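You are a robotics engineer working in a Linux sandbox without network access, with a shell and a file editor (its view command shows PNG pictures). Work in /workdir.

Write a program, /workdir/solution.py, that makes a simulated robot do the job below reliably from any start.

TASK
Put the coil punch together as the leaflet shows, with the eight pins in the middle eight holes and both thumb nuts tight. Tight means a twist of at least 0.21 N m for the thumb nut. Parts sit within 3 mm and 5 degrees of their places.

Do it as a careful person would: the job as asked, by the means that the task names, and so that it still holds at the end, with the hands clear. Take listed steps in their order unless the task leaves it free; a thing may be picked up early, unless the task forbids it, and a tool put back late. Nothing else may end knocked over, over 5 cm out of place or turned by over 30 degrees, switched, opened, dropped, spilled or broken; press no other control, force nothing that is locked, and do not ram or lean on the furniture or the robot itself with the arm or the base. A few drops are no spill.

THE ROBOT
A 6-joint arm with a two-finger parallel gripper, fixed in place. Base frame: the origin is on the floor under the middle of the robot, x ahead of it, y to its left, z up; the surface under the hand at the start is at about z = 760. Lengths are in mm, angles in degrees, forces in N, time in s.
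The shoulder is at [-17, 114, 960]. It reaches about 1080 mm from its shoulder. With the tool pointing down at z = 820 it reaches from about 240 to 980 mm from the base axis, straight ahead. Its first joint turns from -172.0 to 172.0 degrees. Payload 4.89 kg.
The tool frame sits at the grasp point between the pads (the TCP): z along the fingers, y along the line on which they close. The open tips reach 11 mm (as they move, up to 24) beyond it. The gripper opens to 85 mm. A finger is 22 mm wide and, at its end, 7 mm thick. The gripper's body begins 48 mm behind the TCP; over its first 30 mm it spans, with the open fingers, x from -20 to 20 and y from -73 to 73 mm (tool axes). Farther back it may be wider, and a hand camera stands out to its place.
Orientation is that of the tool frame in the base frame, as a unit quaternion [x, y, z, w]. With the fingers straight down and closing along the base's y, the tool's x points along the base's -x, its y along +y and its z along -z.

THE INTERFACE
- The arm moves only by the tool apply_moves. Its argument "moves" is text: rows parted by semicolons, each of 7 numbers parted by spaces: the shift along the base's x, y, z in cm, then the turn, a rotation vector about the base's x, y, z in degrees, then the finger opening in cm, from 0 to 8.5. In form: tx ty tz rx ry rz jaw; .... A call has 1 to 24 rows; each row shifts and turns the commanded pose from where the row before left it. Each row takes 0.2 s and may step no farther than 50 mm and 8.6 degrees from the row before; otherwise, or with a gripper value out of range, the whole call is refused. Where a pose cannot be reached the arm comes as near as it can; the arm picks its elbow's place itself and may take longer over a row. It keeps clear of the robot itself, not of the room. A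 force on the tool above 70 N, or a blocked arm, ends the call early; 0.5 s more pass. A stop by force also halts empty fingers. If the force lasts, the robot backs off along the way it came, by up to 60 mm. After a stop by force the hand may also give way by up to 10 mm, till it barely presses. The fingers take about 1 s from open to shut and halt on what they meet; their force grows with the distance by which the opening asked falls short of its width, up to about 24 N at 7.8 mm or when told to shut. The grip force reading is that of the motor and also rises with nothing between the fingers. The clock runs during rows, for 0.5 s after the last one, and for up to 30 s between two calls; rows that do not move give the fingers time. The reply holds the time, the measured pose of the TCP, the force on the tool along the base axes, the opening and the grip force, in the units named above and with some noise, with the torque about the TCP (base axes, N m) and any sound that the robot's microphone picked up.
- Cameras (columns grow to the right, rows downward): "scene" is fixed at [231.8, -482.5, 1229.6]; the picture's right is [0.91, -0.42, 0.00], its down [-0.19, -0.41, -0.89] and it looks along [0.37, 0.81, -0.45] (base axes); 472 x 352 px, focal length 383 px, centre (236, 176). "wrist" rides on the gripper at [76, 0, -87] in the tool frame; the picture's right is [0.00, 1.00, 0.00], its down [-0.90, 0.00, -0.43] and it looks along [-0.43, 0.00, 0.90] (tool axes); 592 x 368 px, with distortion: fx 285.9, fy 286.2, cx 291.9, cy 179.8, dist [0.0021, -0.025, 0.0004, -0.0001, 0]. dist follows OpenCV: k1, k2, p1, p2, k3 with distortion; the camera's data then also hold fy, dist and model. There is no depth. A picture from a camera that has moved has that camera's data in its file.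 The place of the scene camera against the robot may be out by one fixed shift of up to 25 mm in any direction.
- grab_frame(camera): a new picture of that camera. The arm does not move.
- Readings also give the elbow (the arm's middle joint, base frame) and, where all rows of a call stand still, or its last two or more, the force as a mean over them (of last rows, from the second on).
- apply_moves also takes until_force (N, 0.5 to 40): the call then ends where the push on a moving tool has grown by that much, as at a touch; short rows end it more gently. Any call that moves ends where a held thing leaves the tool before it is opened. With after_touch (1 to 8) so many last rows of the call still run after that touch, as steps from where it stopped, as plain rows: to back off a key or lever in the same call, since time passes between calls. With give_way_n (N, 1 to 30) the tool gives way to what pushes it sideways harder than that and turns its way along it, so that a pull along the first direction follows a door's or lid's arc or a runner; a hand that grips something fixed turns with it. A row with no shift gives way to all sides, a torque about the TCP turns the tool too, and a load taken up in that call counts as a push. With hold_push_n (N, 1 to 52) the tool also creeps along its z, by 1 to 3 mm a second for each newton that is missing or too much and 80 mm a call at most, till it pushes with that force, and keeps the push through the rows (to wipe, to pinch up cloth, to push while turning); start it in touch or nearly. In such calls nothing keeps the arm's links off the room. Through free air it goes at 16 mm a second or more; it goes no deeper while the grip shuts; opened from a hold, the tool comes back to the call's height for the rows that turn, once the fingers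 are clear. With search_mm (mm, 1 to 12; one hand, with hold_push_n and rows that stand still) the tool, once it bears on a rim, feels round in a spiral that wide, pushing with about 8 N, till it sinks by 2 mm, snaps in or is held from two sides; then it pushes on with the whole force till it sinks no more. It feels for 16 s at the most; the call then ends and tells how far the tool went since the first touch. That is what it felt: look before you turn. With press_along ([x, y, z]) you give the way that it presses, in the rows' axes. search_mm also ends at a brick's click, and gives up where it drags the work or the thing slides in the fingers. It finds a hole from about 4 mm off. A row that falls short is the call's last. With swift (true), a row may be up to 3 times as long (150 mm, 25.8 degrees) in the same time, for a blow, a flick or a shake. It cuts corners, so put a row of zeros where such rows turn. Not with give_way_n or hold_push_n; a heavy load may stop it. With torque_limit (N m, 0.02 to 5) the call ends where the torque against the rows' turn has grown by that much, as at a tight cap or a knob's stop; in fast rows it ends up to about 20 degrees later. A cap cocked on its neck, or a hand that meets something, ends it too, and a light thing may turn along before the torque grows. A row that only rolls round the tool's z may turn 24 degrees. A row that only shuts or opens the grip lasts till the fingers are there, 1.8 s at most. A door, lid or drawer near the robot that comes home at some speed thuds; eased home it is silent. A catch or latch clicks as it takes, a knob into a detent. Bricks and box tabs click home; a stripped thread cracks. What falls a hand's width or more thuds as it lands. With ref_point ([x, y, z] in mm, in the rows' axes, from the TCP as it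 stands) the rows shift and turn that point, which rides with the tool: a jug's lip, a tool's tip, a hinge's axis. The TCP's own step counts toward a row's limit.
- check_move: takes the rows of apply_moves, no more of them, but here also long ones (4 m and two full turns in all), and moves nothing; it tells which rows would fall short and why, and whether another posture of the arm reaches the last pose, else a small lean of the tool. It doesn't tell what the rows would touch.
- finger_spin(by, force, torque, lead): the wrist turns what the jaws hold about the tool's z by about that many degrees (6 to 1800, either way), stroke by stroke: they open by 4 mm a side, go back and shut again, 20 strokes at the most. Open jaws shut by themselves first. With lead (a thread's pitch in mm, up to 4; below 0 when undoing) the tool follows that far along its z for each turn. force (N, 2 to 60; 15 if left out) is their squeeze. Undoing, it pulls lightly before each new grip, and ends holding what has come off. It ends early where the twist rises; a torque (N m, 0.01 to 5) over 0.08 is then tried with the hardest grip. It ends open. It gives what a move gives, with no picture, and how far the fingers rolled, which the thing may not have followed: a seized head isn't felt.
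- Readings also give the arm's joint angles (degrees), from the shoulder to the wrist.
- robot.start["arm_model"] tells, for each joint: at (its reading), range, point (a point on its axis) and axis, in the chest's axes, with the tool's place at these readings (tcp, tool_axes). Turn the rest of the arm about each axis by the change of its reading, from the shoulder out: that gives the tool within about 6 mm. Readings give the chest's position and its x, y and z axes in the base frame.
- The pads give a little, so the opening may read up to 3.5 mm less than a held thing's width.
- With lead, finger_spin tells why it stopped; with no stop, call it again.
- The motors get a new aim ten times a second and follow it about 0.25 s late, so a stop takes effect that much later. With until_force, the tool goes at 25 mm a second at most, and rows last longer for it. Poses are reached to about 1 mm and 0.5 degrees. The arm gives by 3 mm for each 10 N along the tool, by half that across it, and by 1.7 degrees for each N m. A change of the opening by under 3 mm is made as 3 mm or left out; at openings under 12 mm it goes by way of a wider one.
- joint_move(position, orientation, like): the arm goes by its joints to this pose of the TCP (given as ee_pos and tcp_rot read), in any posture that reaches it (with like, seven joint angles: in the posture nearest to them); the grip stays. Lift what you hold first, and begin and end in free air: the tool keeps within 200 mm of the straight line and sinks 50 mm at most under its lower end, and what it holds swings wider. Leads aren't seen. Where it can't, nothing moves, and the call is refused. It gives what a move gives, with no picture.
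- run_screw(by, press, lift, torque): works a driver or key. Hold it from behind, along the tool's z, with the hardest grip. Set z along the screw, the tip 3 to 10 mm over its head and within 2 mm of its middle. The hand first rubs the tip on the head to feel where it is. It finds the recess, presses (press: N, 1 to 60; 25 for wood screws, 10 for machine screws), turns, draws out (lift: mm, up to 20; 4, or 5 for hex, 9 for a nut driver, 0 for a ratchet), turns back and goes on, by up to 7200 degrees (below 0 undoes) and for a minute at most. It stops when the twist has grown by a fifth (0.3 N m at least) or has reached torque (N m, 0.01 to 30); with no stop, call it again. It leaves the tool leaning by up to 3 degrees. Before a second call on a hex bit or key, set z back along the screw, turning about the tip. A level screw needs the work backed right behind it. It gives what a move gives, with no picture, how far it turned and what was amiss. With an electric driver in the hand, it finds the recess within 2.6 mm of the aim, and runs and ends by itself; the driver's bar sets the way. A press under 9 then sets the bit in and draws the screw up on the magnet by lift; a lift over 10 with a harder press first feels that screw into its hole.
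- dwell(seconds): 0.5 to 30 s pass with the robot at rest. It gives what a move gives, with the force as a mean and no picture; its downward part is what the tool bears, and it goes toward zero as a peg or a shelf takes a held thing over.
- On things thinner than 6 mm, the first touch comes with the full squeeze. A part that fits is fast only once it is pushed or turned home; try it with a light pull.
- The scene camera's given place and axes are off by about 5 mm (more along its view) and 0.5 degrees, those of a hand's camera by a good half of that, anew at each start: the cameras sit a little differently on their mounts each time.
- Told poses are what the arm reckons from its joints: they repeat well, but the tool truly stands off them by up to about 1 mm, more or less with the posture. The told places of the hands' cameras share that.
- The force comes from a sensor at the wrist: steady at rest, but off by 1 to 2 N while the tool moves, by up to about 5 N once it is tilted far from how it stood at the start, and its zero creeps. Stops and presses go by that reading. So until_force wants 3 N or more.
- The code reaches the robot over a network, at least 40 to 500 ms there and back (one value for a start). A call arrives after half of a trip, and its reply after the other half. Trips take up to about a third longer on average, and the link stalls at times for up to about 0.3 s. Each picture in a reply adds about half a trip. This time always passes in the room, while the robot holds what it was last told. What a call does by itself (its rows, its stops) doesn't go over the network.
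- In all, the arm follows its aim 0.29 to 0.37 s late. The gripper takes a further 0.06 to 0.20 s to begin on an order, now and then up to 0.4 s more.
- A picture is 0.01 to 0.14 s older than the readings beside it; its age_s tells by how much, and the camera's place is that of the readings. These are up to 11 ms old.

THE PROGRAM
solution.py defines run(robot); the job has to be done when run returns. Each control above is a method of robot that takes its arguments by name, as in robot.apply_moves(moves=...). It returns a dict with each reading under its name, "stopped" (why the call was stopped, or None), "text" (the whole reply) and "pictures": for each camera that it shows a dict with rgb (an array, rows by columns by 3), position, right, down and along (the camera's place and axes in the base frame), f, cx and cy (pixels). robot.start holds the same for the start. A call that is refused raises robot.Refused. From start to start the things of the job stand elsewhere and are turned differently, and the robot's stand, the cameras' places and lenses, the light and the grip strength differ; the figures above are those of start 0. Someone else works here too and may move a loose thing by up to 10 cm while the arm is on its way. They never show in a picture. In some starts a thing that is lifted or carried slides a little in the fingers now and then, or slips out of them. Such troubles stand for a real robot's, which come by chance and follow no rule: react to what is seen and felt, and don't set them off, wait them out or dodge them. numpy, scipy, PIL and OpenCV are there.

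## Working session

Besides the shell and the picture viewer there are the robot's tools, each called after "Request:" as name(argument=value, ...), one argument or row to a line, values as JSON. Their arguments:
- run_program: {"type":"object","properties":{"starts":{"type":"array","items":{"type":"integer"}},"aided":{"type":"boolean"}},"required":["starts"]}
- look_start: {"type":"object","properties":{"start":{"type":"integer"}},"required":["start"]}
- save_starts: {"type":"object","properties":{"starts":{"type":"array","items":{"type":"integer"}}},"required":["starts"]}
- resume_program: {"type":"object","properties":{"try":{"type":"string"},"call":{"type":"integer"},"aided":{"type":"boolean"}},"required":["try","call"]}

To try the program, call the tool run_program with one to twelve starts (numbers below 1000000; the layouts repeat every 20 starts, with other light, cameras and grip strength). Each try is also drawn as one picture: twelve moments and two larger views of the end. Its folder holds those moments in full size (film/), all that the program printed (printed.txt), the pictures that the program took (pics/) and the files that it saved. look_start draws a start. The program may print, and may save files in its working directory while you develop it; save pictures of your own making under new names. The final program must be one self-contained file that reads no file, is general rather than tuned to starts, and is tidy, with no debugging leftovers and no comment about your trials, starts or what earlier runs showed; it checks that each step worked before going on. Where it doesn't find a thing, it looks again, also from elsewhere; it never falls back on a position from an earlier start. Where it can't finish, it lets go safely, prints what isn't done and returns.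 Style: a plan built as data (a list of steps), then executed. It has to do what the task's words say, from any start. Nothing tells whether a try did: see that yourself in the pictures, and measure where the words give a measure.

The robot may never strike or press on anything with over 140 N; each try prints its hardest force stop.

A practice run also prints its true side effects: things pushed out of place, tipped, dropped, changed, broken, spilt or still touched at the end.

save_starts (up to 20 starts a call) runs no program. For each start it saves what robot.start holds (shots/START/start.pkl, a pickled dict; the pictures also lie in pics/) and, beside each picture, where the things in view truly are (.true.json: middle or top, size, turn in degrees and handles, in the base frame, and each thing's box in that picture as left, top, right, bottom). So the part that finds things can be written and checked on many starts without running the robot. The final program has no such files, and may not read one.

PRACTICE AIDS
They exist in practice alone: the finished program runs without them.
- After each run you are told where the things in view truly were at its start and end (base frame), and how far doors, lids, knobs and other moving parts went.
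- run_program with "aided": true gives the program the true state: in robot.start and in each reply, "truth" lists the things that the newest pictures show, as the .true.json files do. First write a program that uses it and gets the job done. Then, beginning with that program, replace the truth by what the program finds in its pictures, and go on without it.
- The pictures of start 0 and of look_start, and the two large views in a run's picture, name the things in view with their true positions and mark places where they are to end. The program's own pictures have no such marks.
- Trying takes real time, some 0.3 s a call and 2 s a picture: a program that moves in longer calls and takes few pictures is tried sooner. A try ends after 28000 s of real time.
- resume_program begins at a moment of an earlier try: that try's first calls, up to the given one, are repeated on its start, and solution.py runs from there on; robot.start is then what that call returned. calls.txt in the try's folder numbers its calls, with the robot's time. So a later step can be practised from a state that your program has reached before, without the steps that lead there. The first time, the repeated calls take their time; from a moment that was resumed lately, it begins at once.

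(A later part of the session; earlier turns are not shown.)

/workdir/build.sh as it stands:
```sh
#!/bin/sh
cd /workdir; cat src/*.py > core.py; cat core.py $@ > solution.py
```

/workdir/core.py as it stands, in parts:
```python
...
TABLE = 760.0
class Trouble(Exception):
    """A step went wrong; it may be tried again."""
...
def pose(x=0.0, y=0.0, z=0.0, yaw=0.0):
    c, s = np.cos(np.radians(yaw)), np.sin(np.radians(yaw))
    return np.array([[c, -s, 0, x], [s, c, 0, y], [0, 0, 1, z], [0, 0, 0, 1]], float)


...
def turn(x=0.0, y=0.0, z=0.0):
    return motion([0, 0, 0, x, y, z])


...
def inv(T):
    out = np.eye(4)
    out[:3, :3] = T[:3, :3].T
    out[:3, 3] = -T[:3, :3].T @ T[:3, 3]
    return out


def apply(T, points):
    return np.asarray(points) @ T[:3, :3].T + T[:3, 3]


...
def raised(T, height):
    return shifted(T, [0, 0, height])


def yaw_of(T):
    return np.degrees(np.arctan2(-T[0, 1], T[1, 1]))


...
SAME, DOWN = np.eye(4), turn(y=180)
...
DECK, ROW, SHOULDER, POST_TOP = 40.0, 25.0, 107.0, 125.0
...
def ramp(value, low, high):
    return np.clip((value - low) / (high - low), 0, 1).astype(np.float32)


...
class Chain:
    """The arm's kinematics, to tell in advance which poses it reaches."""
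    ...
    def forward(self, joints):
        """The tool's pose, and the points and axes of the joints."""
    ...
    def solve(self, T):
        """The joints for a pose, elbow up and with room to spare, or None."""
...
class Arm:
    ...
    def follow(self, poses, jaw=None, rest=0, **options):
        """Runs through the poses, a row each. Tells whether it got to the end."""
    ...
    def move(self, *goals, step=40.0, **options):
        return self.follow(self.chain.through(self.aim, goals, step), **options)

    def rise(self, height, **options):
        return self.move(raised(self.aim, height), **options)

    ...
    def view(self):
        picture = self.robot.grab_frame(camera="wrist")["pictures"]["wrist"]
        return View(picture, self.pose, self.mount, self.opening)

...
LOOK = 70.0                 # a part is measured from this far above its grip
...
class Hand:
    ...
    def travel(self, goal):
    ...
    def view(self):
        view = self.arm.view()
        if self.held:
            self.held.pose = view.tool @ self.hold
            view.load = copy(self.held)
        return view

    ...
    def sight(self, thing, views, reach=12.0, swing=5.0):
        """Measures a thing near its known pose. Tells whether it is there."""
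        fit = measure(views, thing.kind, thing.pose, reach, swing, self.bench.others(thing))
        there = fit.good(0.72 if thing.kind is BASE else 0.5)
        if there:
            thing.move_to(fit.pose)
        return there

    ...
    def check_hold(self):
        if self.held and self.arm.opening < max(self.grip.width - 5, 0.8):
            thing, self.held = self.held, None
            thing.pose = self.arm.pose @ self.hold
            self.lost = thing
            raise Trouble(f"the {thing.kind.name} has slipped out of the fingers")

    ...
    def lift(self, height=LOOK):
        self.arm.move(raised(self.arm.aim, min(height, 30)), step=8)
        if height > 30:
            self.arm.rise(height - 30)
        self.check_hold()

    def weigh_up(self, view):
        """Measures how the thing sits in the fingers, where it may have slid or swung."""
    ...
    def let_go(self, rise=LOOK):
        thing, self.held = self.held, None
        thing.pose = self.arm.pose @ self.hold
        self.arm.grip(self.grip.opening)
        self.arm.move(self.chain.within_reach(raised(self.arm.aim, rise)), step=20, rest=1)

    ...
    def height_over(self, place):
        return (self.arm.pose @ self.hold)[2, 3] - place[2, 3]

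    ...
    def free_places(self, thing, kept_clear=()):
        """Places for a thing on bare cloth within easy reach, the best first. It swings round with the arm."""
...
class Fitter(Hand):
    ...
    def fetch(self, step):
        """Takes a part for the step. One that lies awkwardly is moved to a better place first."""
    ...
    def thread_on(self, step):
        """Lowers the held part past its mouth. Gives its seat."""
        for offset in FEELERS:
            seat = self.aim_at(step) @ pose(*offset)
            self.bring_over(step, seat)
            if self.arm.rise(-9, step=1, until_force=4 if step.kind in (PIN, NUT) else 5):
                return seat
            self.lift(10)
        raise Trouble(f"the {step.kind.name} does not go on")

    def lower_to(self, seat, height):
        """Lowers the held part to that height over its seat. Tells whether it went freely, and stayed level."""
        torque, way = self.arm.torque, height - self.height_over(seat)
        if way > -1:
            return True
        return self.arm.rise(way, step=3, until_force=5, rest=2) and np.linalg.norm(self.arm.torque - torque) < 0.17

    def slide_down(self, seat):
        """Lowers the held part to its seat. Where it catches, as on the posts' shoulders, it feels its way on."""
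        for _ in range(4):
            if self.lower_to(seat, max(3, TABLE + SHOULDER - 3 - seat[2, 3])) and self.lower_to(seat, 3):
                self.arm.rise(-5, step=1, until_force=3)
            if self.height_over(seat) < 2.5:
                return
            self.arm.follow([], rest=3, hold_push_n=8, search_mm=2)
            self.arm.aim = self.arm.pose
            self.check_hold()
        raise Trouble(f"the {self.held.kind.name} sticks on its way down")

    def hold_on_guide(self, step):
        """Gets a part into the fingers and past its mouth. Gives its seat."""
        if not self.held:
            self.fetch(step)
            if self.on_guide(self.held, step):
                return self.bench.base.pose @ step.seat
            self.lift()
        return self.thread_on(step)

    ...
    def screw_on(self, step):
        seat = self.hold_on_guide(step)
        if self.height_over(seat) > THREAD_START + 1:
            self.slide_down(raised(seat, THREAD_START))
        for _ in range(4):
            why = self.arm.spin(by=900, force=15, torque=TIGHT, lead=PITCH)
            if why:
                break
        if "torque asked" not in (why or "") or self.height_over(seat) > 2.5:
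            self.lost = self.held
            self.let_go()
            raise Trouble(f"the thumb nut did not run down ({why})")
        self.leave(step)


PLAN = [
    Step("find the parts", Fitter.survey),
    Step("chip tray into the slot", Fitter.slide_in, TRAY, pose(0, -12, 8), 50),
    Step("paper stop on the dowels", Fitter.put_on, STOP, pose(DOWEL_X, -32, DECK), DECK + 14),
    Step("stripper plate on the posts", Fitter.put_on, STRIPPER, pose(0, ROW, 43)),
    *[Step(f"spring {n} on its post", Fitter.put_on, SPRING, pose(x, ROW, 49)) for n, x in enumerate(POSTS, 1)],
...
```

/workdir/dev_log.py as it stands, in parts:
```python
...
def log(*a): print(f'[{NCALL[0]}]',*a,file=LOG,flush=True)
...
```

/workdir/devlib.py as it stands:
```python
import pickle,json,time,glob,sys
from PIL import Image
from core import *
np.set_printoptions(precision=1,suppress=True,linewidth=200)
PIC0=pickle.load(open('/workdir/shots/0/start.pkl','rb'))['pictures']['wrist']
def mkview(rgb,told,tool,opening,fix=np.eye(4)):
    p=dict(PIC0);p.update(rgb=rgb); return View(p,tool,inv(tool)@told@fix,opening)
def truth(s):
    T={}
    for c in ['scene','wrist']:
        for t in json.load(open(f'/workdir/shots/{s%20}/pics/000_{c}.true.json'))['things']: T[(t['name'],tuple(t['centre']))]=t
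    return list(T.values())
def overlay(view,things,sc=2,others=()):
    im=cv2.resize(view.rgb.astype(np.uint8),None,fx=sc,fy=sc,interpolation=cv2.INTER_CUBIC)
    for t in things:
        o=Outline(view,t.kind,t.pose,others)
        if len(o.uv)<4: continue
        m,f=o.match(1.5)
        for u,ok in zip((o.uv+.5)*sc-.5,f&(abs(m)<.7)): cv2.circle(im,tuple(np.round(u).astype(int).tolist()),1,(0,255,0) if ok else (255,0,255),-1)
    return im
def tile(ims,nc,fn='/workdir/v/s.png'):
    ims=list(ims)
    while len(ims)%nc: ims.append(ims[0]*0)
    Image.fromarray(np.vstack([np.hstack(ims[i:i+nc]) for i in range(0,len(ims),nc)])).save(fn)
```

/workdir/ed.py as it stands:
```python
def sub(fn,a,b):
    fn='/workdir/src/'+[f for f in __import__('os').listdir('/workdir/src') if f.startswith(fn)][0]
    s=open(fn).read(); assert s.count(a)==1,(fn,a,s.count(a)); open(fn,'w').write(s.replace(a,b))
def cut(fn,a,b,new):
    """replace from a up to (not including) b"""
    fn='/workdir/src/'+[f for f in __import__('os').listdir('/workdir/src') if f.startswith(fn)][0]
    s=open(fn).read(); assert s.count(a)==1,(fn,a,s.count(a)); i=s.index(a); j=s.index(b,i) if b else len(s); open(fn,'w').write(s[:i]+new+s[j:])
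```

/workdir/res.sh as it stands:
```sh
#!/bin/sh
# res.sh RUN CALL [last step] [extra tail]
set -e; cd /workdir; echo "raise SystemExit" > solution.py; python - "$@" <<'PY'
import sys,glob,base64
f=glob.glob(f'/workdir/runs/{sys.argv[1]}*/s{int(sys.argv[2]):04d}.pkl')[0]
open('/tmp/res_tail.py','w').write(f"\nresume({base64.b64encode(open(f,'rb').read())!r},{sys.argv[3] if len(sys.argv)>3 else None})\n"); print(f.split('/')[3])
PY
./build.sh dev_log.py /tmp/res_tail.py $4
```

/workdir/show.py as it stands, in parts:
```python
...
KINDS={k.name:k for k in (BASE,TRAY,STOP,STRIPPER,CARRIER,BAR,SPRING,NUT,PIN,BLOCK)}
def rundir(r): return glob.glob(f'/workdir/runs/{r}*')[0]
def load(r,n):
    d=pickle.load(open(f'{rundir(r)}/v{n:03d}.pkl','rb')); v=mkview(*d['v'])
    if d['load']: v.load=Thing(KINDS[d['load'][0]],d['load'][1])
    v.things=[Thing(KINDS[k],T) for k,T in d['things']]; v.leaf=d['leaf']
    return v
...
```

```bash
cd /workdir && cat > /tmp/m1.py <<'E'
import sys; sys.path.insert(0,'/workdir')
from show import *
ims=[]
for r,n in (('032_start42',32),('032_start48',32),('032_start56',32),('032_start48',36),('033_start52',53),('033_start35',28)):
    v=load(r,n); im=overlay(v,[],1.2); cv2.putText(im,f'{r[-2:]} {n}',(4,16),0,.5,(255,0,0),2); ims.append(im[:380])
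tile(ims,2)
E
python /tmp/m1.py
```

```text
(no output)
```

View /workdir/v/s.png

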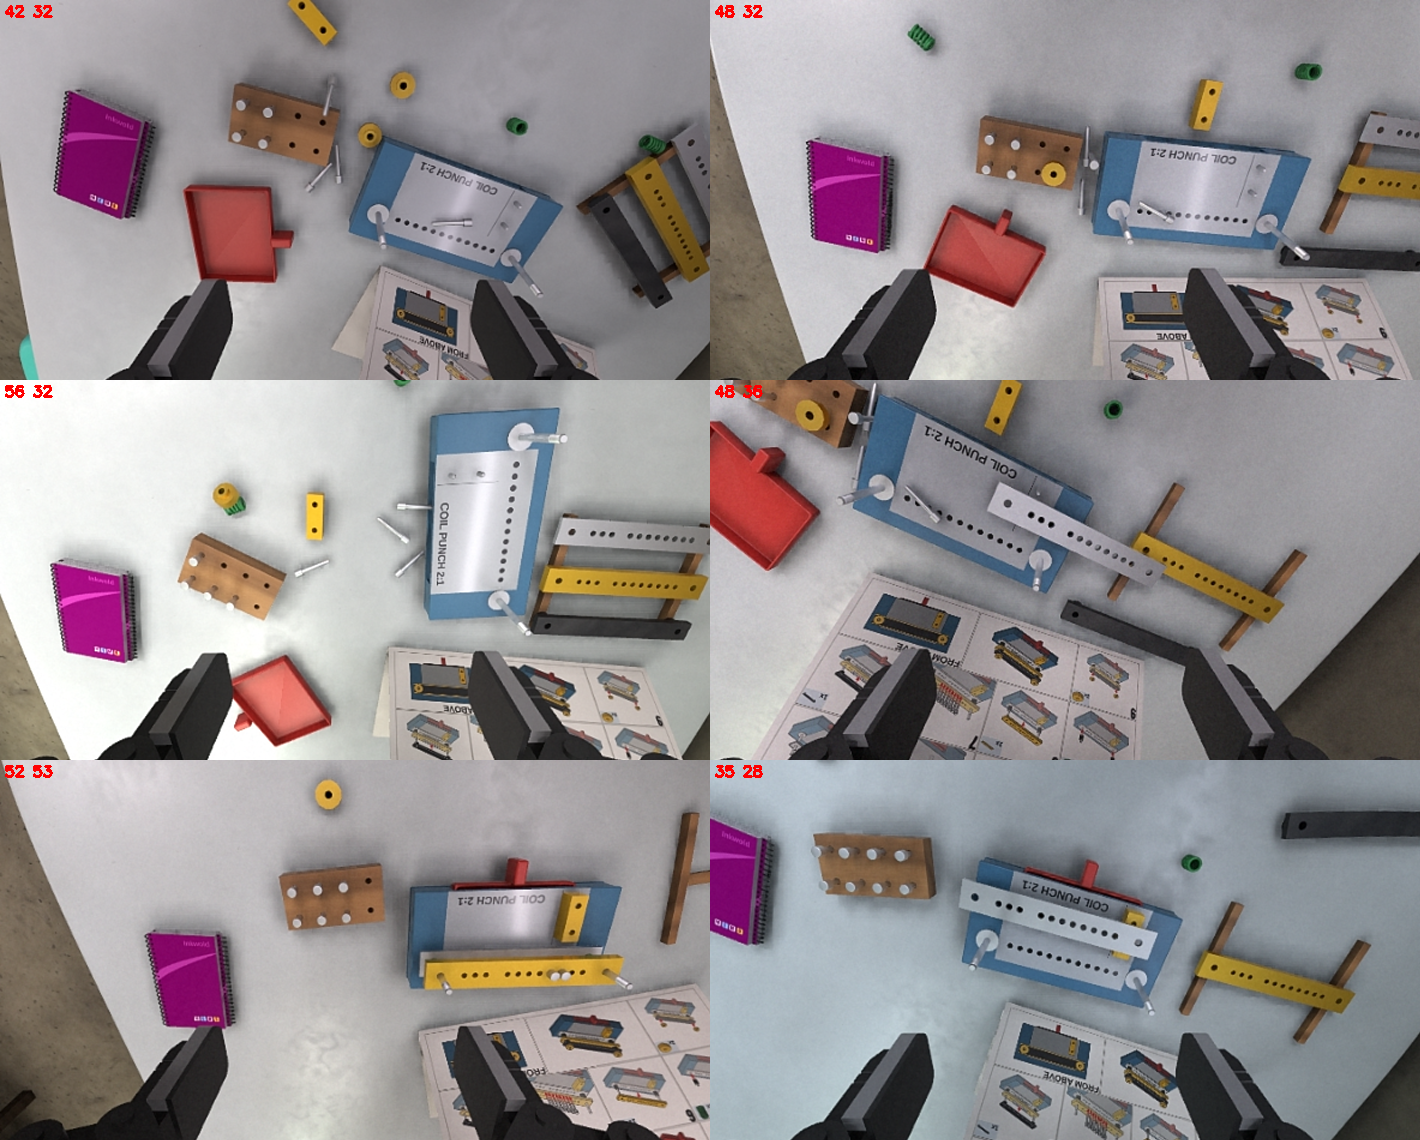

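```bash
cd /workdir && python - <<'E'
from ed import *
sub('h','''                return seat
            self.lift(10)
''','''                return seat
            self.lift(28)
''')
cut('h','    def slide_down(self, seat):','    def hold_on_guide','''    def slide_down(self, seat):
        """Lowers the held part to its seat. Where it catches, as on the posts' shoulders, it feels its way on."""
        for catches in range(5):
            if catches:
                self.arm.follow([], rest=3, hold_push_n=8, search_mm=2)
                self.arm.aim = self.arm.pose
                self.check_hold()
            if self.lower_to(seat, max(3, TABLE + SHOULDER - 3 - seat[2, 3])) and self.lower_to(seat, 3):
                self.arm.rise(-5, step=1, until_force=3)
            if self.height_over(seat) < (5 if self.held.kind.radius > 100 else 2.5):
                return
        raise Trouble(f"the {self.held.kind.name} sticks on its way down")

''')
sub('h','self.height_over(seat) > 2.5:\n            self.lost','self.height_over(seat) > 4.5:\n            self.lost')
E
cat > dev_x.py <<'E'

def stand(self, step):
    b=self.bench
    for tilt in (0,2.0):
        self.fetch(step); t=self.held; self.lift()
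        pl=self.free_places(t)[0]
        pl=pose(*pl[:3,3],yaw_of(t.pose))@turn(y=tilt)
        self.travel(raised(pl@inv(self.hold),LOOK)); self.weigh_up(self.view()); goal=pl@inv(self.hold)
        self.arm.move(raised(goal,55)); self.arm.move(raised(goal,4),step=4,until_force=6); self.arm.rise(-8,step=1,until_force=3); self.let_go()
        t.pose=pose(*pl[:3,3]); log('stands',self.sight(t,[self.view()]),pl[:3,3]); b.things.remove(t)
        for o in b.things: o.riders=[r for r in o.riders if r is not t]
        b.foreign=np.vstack([b.foreign,pl[:2,3]])
PLAN[0].action=stand
E
./res.sh 033_start54 304 8 dev_x.py
```

```text
033_start54
```

Request:
resume_program(
  try="033_start54",
  call=304,
)

```text
start 54: the program ran to its end; ended at 694 s after 45 calls; force stops 0; side effects: none; picture: runs/034_start54/film.png
truly, at the start (base frame, mm): punch base middle [833.0, 137.0, 823.0], turned -78.0 degrees; chip tray middle [917.0, -126.0, 775.0], turned -100.0 degrees; paper stop middle [672.0, 57.0, 770.0], turned -113.0 degrees; stripper plate middle [716.0, 445.0, 777.0], turned -92.0 degrees; pin carrier middle [781.0, 443.0, 780.0], turned -92.0 degrees; pressure bar middle [846.0, 440.0, 784.0], turned -92.0 degrees; punch pin middle [757.0, -78.0, 790.0], turned -91.0 degrees; punch pin middle [756.0, -108.0, 790.0], turned -91.0 degrees; punch pin middle [756.0, -138.0, 790.0], turned -91.0 degrees; punch pin middle [755.0, -168.0, 790.0], turned -91.0 degrees; punch pin middle [793.0, -78.0, 790.0], turned -91.0 degrees; punch pin middle [792.0, -108.0, 790.0], turned -91.0 degrees; punch pin middle [792.0, -138.0, 790.0], turned -91.0 degrees; punch pin middle [791.0, -168.0, 790.0], turned -91.0 degrees; die spring middle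 [669.0, 194.0, 772.0], turned -58.0 degrees; die spring middle [1055.0, -63.0, 772.0], turned 11.0 degrees
truly, at the end (base frame, mm): punch base middle [833.0, 137.0, 823.0], turned -78.0 degrees; chip tray middle [808.0, 132.0, 783.0], turned -78.0 degrees; paper stop middle [789.0, 192.0, 810.0], turned -78.0 degrees; stripper plate middle [858.0, 142.0, 806.0], turned -78.0 degrees; pin carrier middle [857.0, 142.0, 840.0], turned -78.0 degrees; pressure bar middle [846.0, 440.0, 784.0], turned -92.0 degrees; punch pin middle [670.0, -45.0, 765.0], turned -31.0 degrees; punch pin middle [756.0, -108.0, 790.0], turned -91.0 degrees; punch pin middle [756.0, -138.0, 790.0], turned -91.0 degrees; punch pin middle [755.0, -168.0, 790.0], turned -91.0 degrees; punch pin middle [901.0, -81.0, 786.0], turned -91.0 degrees; punch pin middle [792.0, -108.0, 790.0], turned -91.0 degrees; punch pin middle [792.0, -138.0, 790.0], turned -91.0 degrees; punch pin middle [791.0, -168.0, 790.0], turned -91.0 degrees; die spring middle [879.0, 47.0, 821.0], turned 68.0 degrees; thumb nut middle [599.0, -85.0, 767.0], turned -72.0 degrees
The coil punch is put together.
```

```bash
cd /workdir && ./lg 034 | cut -c1-170; ./lg 033_start54 | awk '/== 7/,/== 9/' | cut -c1-170
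```

```text
[309] fit measure punch pin [0] d [-0.3 -0.08 -0.01 0. -0. 0.] at [793.3 -78.6 764.] 48.48 sup 0.86/50
[315] settle [0.3 -0.24 -0.11] [-0.2 0.16 -0.19]
[316] move 12 {6} OK z 70.5 F [-0.6 -0.3 0.5] M [0.07 -0.07 0.03] w 22.9
[322] fit weigh_up punch pin [1] d [-0.32 0.1 0.1 0.08 -0.3 0.] at [901.5 -80.6 830.4] 48.67 sup 0.78/54
[324] move 13 {6} OK z 71.7 F [-0.2 -0.3 -0.1] M [0.07 -0.03 0.02] w 10.8
[325] move 8 {3} STOP row 8: F z 66.6 F [0.2 0.2 0.8] M [-0.01 -0.01 0.02] w 10.8
[328] fit measure punch pin [2] d [0.39 0.25 0.03 0. 0. -0.] at [901.4 -82.9 760.] -0.0 sup 0.34/77
[328] stands False [900. -80. 760.]
[332] fit measure punch pin [3] d [-0.55 0.19 0.11 0. -0. -0.] at [757. -77.4 764.1] 88.48 sup 0.96/50
[336] settle [-0.18 -0.04 -0.29] [0. 0.16 0.26]
[337] move 12 {6} OK z 71.5 F [-0.2 0.2 0.6] M [-0.01 -0.03 0.02] w 22.9
[343] fit weigh_up punch pin [4] d [-0.33 0.03 0.05 0.41 -0.75 -0.] at [679.6 -21.2 830.3] 88.2 sup 0.93/54
[345] move 13 {6} OK z 71.5 F [-0.1 0. 0.5] M [0.05 0.01 0.06] w 10.8
[346] move 8 {3} STOP row 7: F z 67.3 F [0. 0.1 0.8] M [0.03 -0.02 0.01] w 10.8
[349] fit measure punch pin [5] d [0.15 -0.54 -0.02 0. 0. 0.] at [673.1 -31.8 760.] 0.0 sup 0.34/79
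[349] stands False [680. -20. 760.]
[349] END
[304] == 7 pin 1 in its hole t=613 cpu=49
[309] fit measure punch pin [49] d [-0.41 -0.09 -0.12 -0. -0. 0.] at [793.2 -78.7 763.9] 48.48 sup 0.88/50
[311] settle [0.34 0.16 0.18] [-0.15 0.06 -0.04]
[312] move 12 {6} OK z 70.6 F [-0.1 0. 0.4] M [0.02 -0.01 0.02] w 22.9
[319] fit weigh_up punch pin [50] d [-0.12 0.04 0. 0.66 -0.34 0.] at [881.9 190.1 858.6] -78.39 sup 0.70/54
[319] fit measure pin carrier [50] d [-0.36 -0.27 -0.5 -0. -0. 0.03] at [856.9 141.6 833.7] -78.29 sup 0.97/144
[327] settle [0.04 0.2 -0.15] [0.08 0.13 0.1]
[328] move 9 {4} OK z 146.5 F [-0.3 -0.1 0.4] M [0.05 -0.04 0.03] w 10.8
[329] move 11 {5} OK z 114.3 F [0.6 -0.1 0.1] M [0.04 0.06 0.04] w 10.8
[330] move 5 {3} STOP row 5: F z 112.2 F [-0.2 -0.1 1.] M [0.06 -0.07 0.06] w 10.8
[333] fit leave punch pin [51] d [-0.34 -0.6 -0.07 0.07 -0.08 0.] at [848.4 185.2 805.1] -78.32 sup 0.66/32
[333] == 8 pin 2 in its hole t=671 cpu=50
[338] fit measure punch pin [52] d [0.16 0.26 0.08 0. -0. -0.] at [757. -77.8 764.1] 88.48 sup 0.92/50
[339] settle [0.03 -0.02 -0.42] [-0.08 0.08 -0.06]
[340] move 12 {6} OK z 71.8 F [0.4 -0.1 0.5] M [0.05 0.09 0.02] w 22.9
[347] fit weigh_up punch pin [53] d [-0.01 0.4 0.04 0.01 -0.54 -0.] at [881. 178.9 859.] -78.55 sup 0.63/57
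[347] fit weigh_up punch pin [53] d [0.09 0.38 -0.05 -0.04 -0.73 -0.] at [881. 179. 859.1] -78.55 sup 0.63/57
[347] fit measure pin carrier [53] d [0.38 0.1 -0.18 -0. -0. 0.12] at [857. 142. 833.5] -78.16 sup 0.97/128
[353] settle [-0.09 0.09 -0.09] [-0.06 0.02 -0.09]
[354] move 9 {4} OK z 147.1 F [-0.2 -0.1 0.8] M [0.04 -0.01 0.01] w 10.8
[355] move 11 {5} OK z 115.4 F [-0.2 -0.2 0.4] M [0.05 -0.04 0.02] w 10.8
[356] move 5 {3} STOP row 5: F z 112.8 F [-0.2 -0.4 1.] M [0.09 -0.02 0.04] w 10.8
[359] fit leave punch pin [54] d [-0.45 -0.34 -0.06 0.04 -0.11 0.] at [851.2 173. 805.2] -78.32 sup 0.72/32
[359] == 9 pin 3 in its hole t=723 cpu=51
```

```bash
cd /workdir && cat > /tmp/k.py <<'E'
import sys; sys.path.insert(0,'/workdir')
from devlib import *
st=pickle.load(open('/workdir/shots/0/start.pkl','rb')); c=Chain(st)
T,p,a=c.forward(c.home); print(c.home,c.limits.T); print(apply(inv(T),p)); print(a@T[:3,:3])
for lean in (60,70):
  for r in (500,650,800):
    out=[]
    for h in range(0,360,20):
        # h: direction (from the tip) in which the hand's body lies; camera on top
        T=pose(r,0,TABLE+60,h)@pose(yaw=0)@DOWN@turn(y=lean)
        j=c.solve(T)
        if j is None: out.append(f'{h}:-'); continue
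        _,p,a=c.forward(j); out.append(f'{h}:j5={j[4]:.0f},j6={j[5]:.0f},z={p[3:,2].min()-TABLE:.0f}')
    print(lean,r,(T[:3,0]).round(2),' '.join(out))
E
python /tmp/k.py
```

```text
[34.1 11.5 83.2 94.7 90.  34.1] [[-162.  -87.   22.  -58. -162. -167.]
 [ 162.  104.  156.  265.  162.  167.]]
[[ 401.6 -433.4  142.5]
 [ 478.9 -319.1  142.6]
 [ 335.3 -380.1 -274. ]
 [  11.7 -161.2 -242. ]
 [  82.8  -56.  -242. ]
 [  -0.1   -0.1 -142. ]]
[[ 0.   0.  -1. ]
 [ 0.6  0.8  0. ]
 [ 0.6  0.8  0. ]
 [-0.6 -0.8 -0. ]
 [ 0.8 -0.6  0. ]
 [ 0.   0.   1. ]]
60 500 [-0.5  0.2  0.9] 0:j5=100,j6=-6,z=131 20:j5=112,j6=-14,z=131 40:j5=124,j6=-23,z=131 60:j5=135,j6=-36,z=131 80:j5=145,j6=-56,z=131 100:j5=150,j6=-90,z=131 120:j5=143,j6=-129,z=126 140:j5=124,j6=-157,z=101 160:- 180:- 200:- 220:j5=30,j6=87,z=131 240:j5=35,j6=55,z=131 260:j5=44,j6=36,z=131 280:j5=55,j6=24,z=131 300:j5=66,j6=15,z=131 320:j5=77,j6=8,z=131 340:j5=89,j6=1,z=131
60 650 [-0.5  0.2  0.9] 0:j5=98,j6=-5,z=131 20:j5=111,j6=-13,z=131 40:j5=124,j6=-23,z=131 60:j5=136,j6=-37,z=131 80:j5=146,j6=-59,z=131 100:j5=150,j6=-95,z=131 120:j5=142,j6=-132,z=123 140:j5=124,j6=-157,z=101 160:- 180:- 200:j5=48,j6=149,z=107 220:j5=33,j6=119,z=131 240:j5=30,j6=79,z=131 260:j5=37,j6=49,z=131 280:j5=48,j6=31,z=131 300:j5=61,j6=19,z=131 320:j5=73,j6=10,z=131 340:j5=86,j6=3,z=131
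60 800 [-0.5  0.2  0.9] 0:- 20:- 40:- 60:j5=136,j6=-37,z=131 80:j5=147,j6=-61,z=131 100:j5=150,j6=-98,z=131 120:j5=141,j6=-134,z=121 140:j5=124,j6=-157,z=101 160:- 180:- 200:j5=55,j6=156,z=102 220:j5=38,j6=132,z=124 240:j5=30,j6=95,z=131 260:j5=34,j6=59,z=131 280:j5=44,j6=36,z=131 300:j5=57,j6=22,z=131 320:- 340:-
70 500 [-0.3  0.1  0.9] 0:j5=101,j6=-4,z=108 20:j5=113,j6=-9,z=108 40:j5=126,j6=-15,z=108 60:j5=139,j6=-25,z=108 80:j5=152,j6=-43,z=109 100:j5=160,j6=-84,z=109 120:j5=152,j6=-136,z=75 140:j5=130,j6=-163,z=53 160:- 180:- 200:- 220:j5=21,j6=76,z=109 240:j5=29,j6=41,z=108 260:j5=41,j6=25,z=109 280:j5=53,j6=16,z=108 300:j5=65,j6=10,z=109 320:j5=77,j6=5,z=108 340:j5=89,j6=1,z=108
70 650 [-0.3  0.1  0.9] 0:j5=99,j6=-3,z=109 20:j5=112,j6=-9,z=108 40:j5=126,j6=-16,z=109 60:j5=140,j6=-26,z=109 80:j5=153,j6=-46,z=108 100:j5=160,j6=-93,z=108 120:j5=150,j6=-141,z=70 140:j5=129,j6=-163,z=53 160:- 180:- 200:j5=42,j6=156,z=57 220:j5=24,j6=124,z=91 240:j5=21,j6=69,z=108 260:j5=32,j6=36,z=108 280:j5=45,j6=21,z=109 300:j5=58,j6=13,z=108 320:j5=72,j6=7,z=108 340:j5=85,j6=2,z=109
70 800 [-0.3  0.1  0.9] 0:- 20:- 40:- 60:- 80:j5=154,j6=-49,z=108 100:j5=160,j6=-98,z=108 120:j5=149,j6=-143,z=68 140:j5=128,j6=-163,z=53 160:- 180:- 200:j5=50,j6=162,z=53 220:j5=30,j6=140,z=71 240:j5=20,j6=92,z=108 260:j5=27,j6=46,z=108 280:j5=40,j6=26,z=108 300:- 320:- 340:-
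```

```bash
cd /workdir && cat > /tmp/m2.py <<'E'
import sys; sys.path.insert(0,'/workdir')
from show import *
ims=[]
for r,n,(x,y) in (('032_start42',32,(200,50)),('032_start48',32,(230,70)),('032_start56',32,(210,40))):
    v=load(r,n); hue,sat,val=cv2.split(cv2.cvtColor(v.balanced,cv2.COLOR_RGB2HSV))
    k=cv2.getStructuringElement(cv2.MORPH_ELLIPSE,(11,11))
    cl,op=cv2.morphologyEx(val,cv2.MORPH_CLOSE,k),cv2.morphologyEx(val,cv2.MORPH_OPEN,k)
    a=ramp((cl-op)/cl,.06,.25)*ramp(sat,.3,.15)
    b=ramp((val-op)/cl,.04,.16)*ramp(sat,.3,.15)*ramp(val,.4,.6)
    row=[v.rgb.astype(np.uint8)]+[np.dstack([m*255]*3).astype(np.uint8) for m in (a,b)]
    ims+=[cv2.resize(i[y:y+170,x:x+230],None,fx=2,fy=2,interpolation=cv2.INTER_CUBIC) for i in row]
tile(ims,3)
E
python /tmp/m2.py
```

```text
(no output)
```

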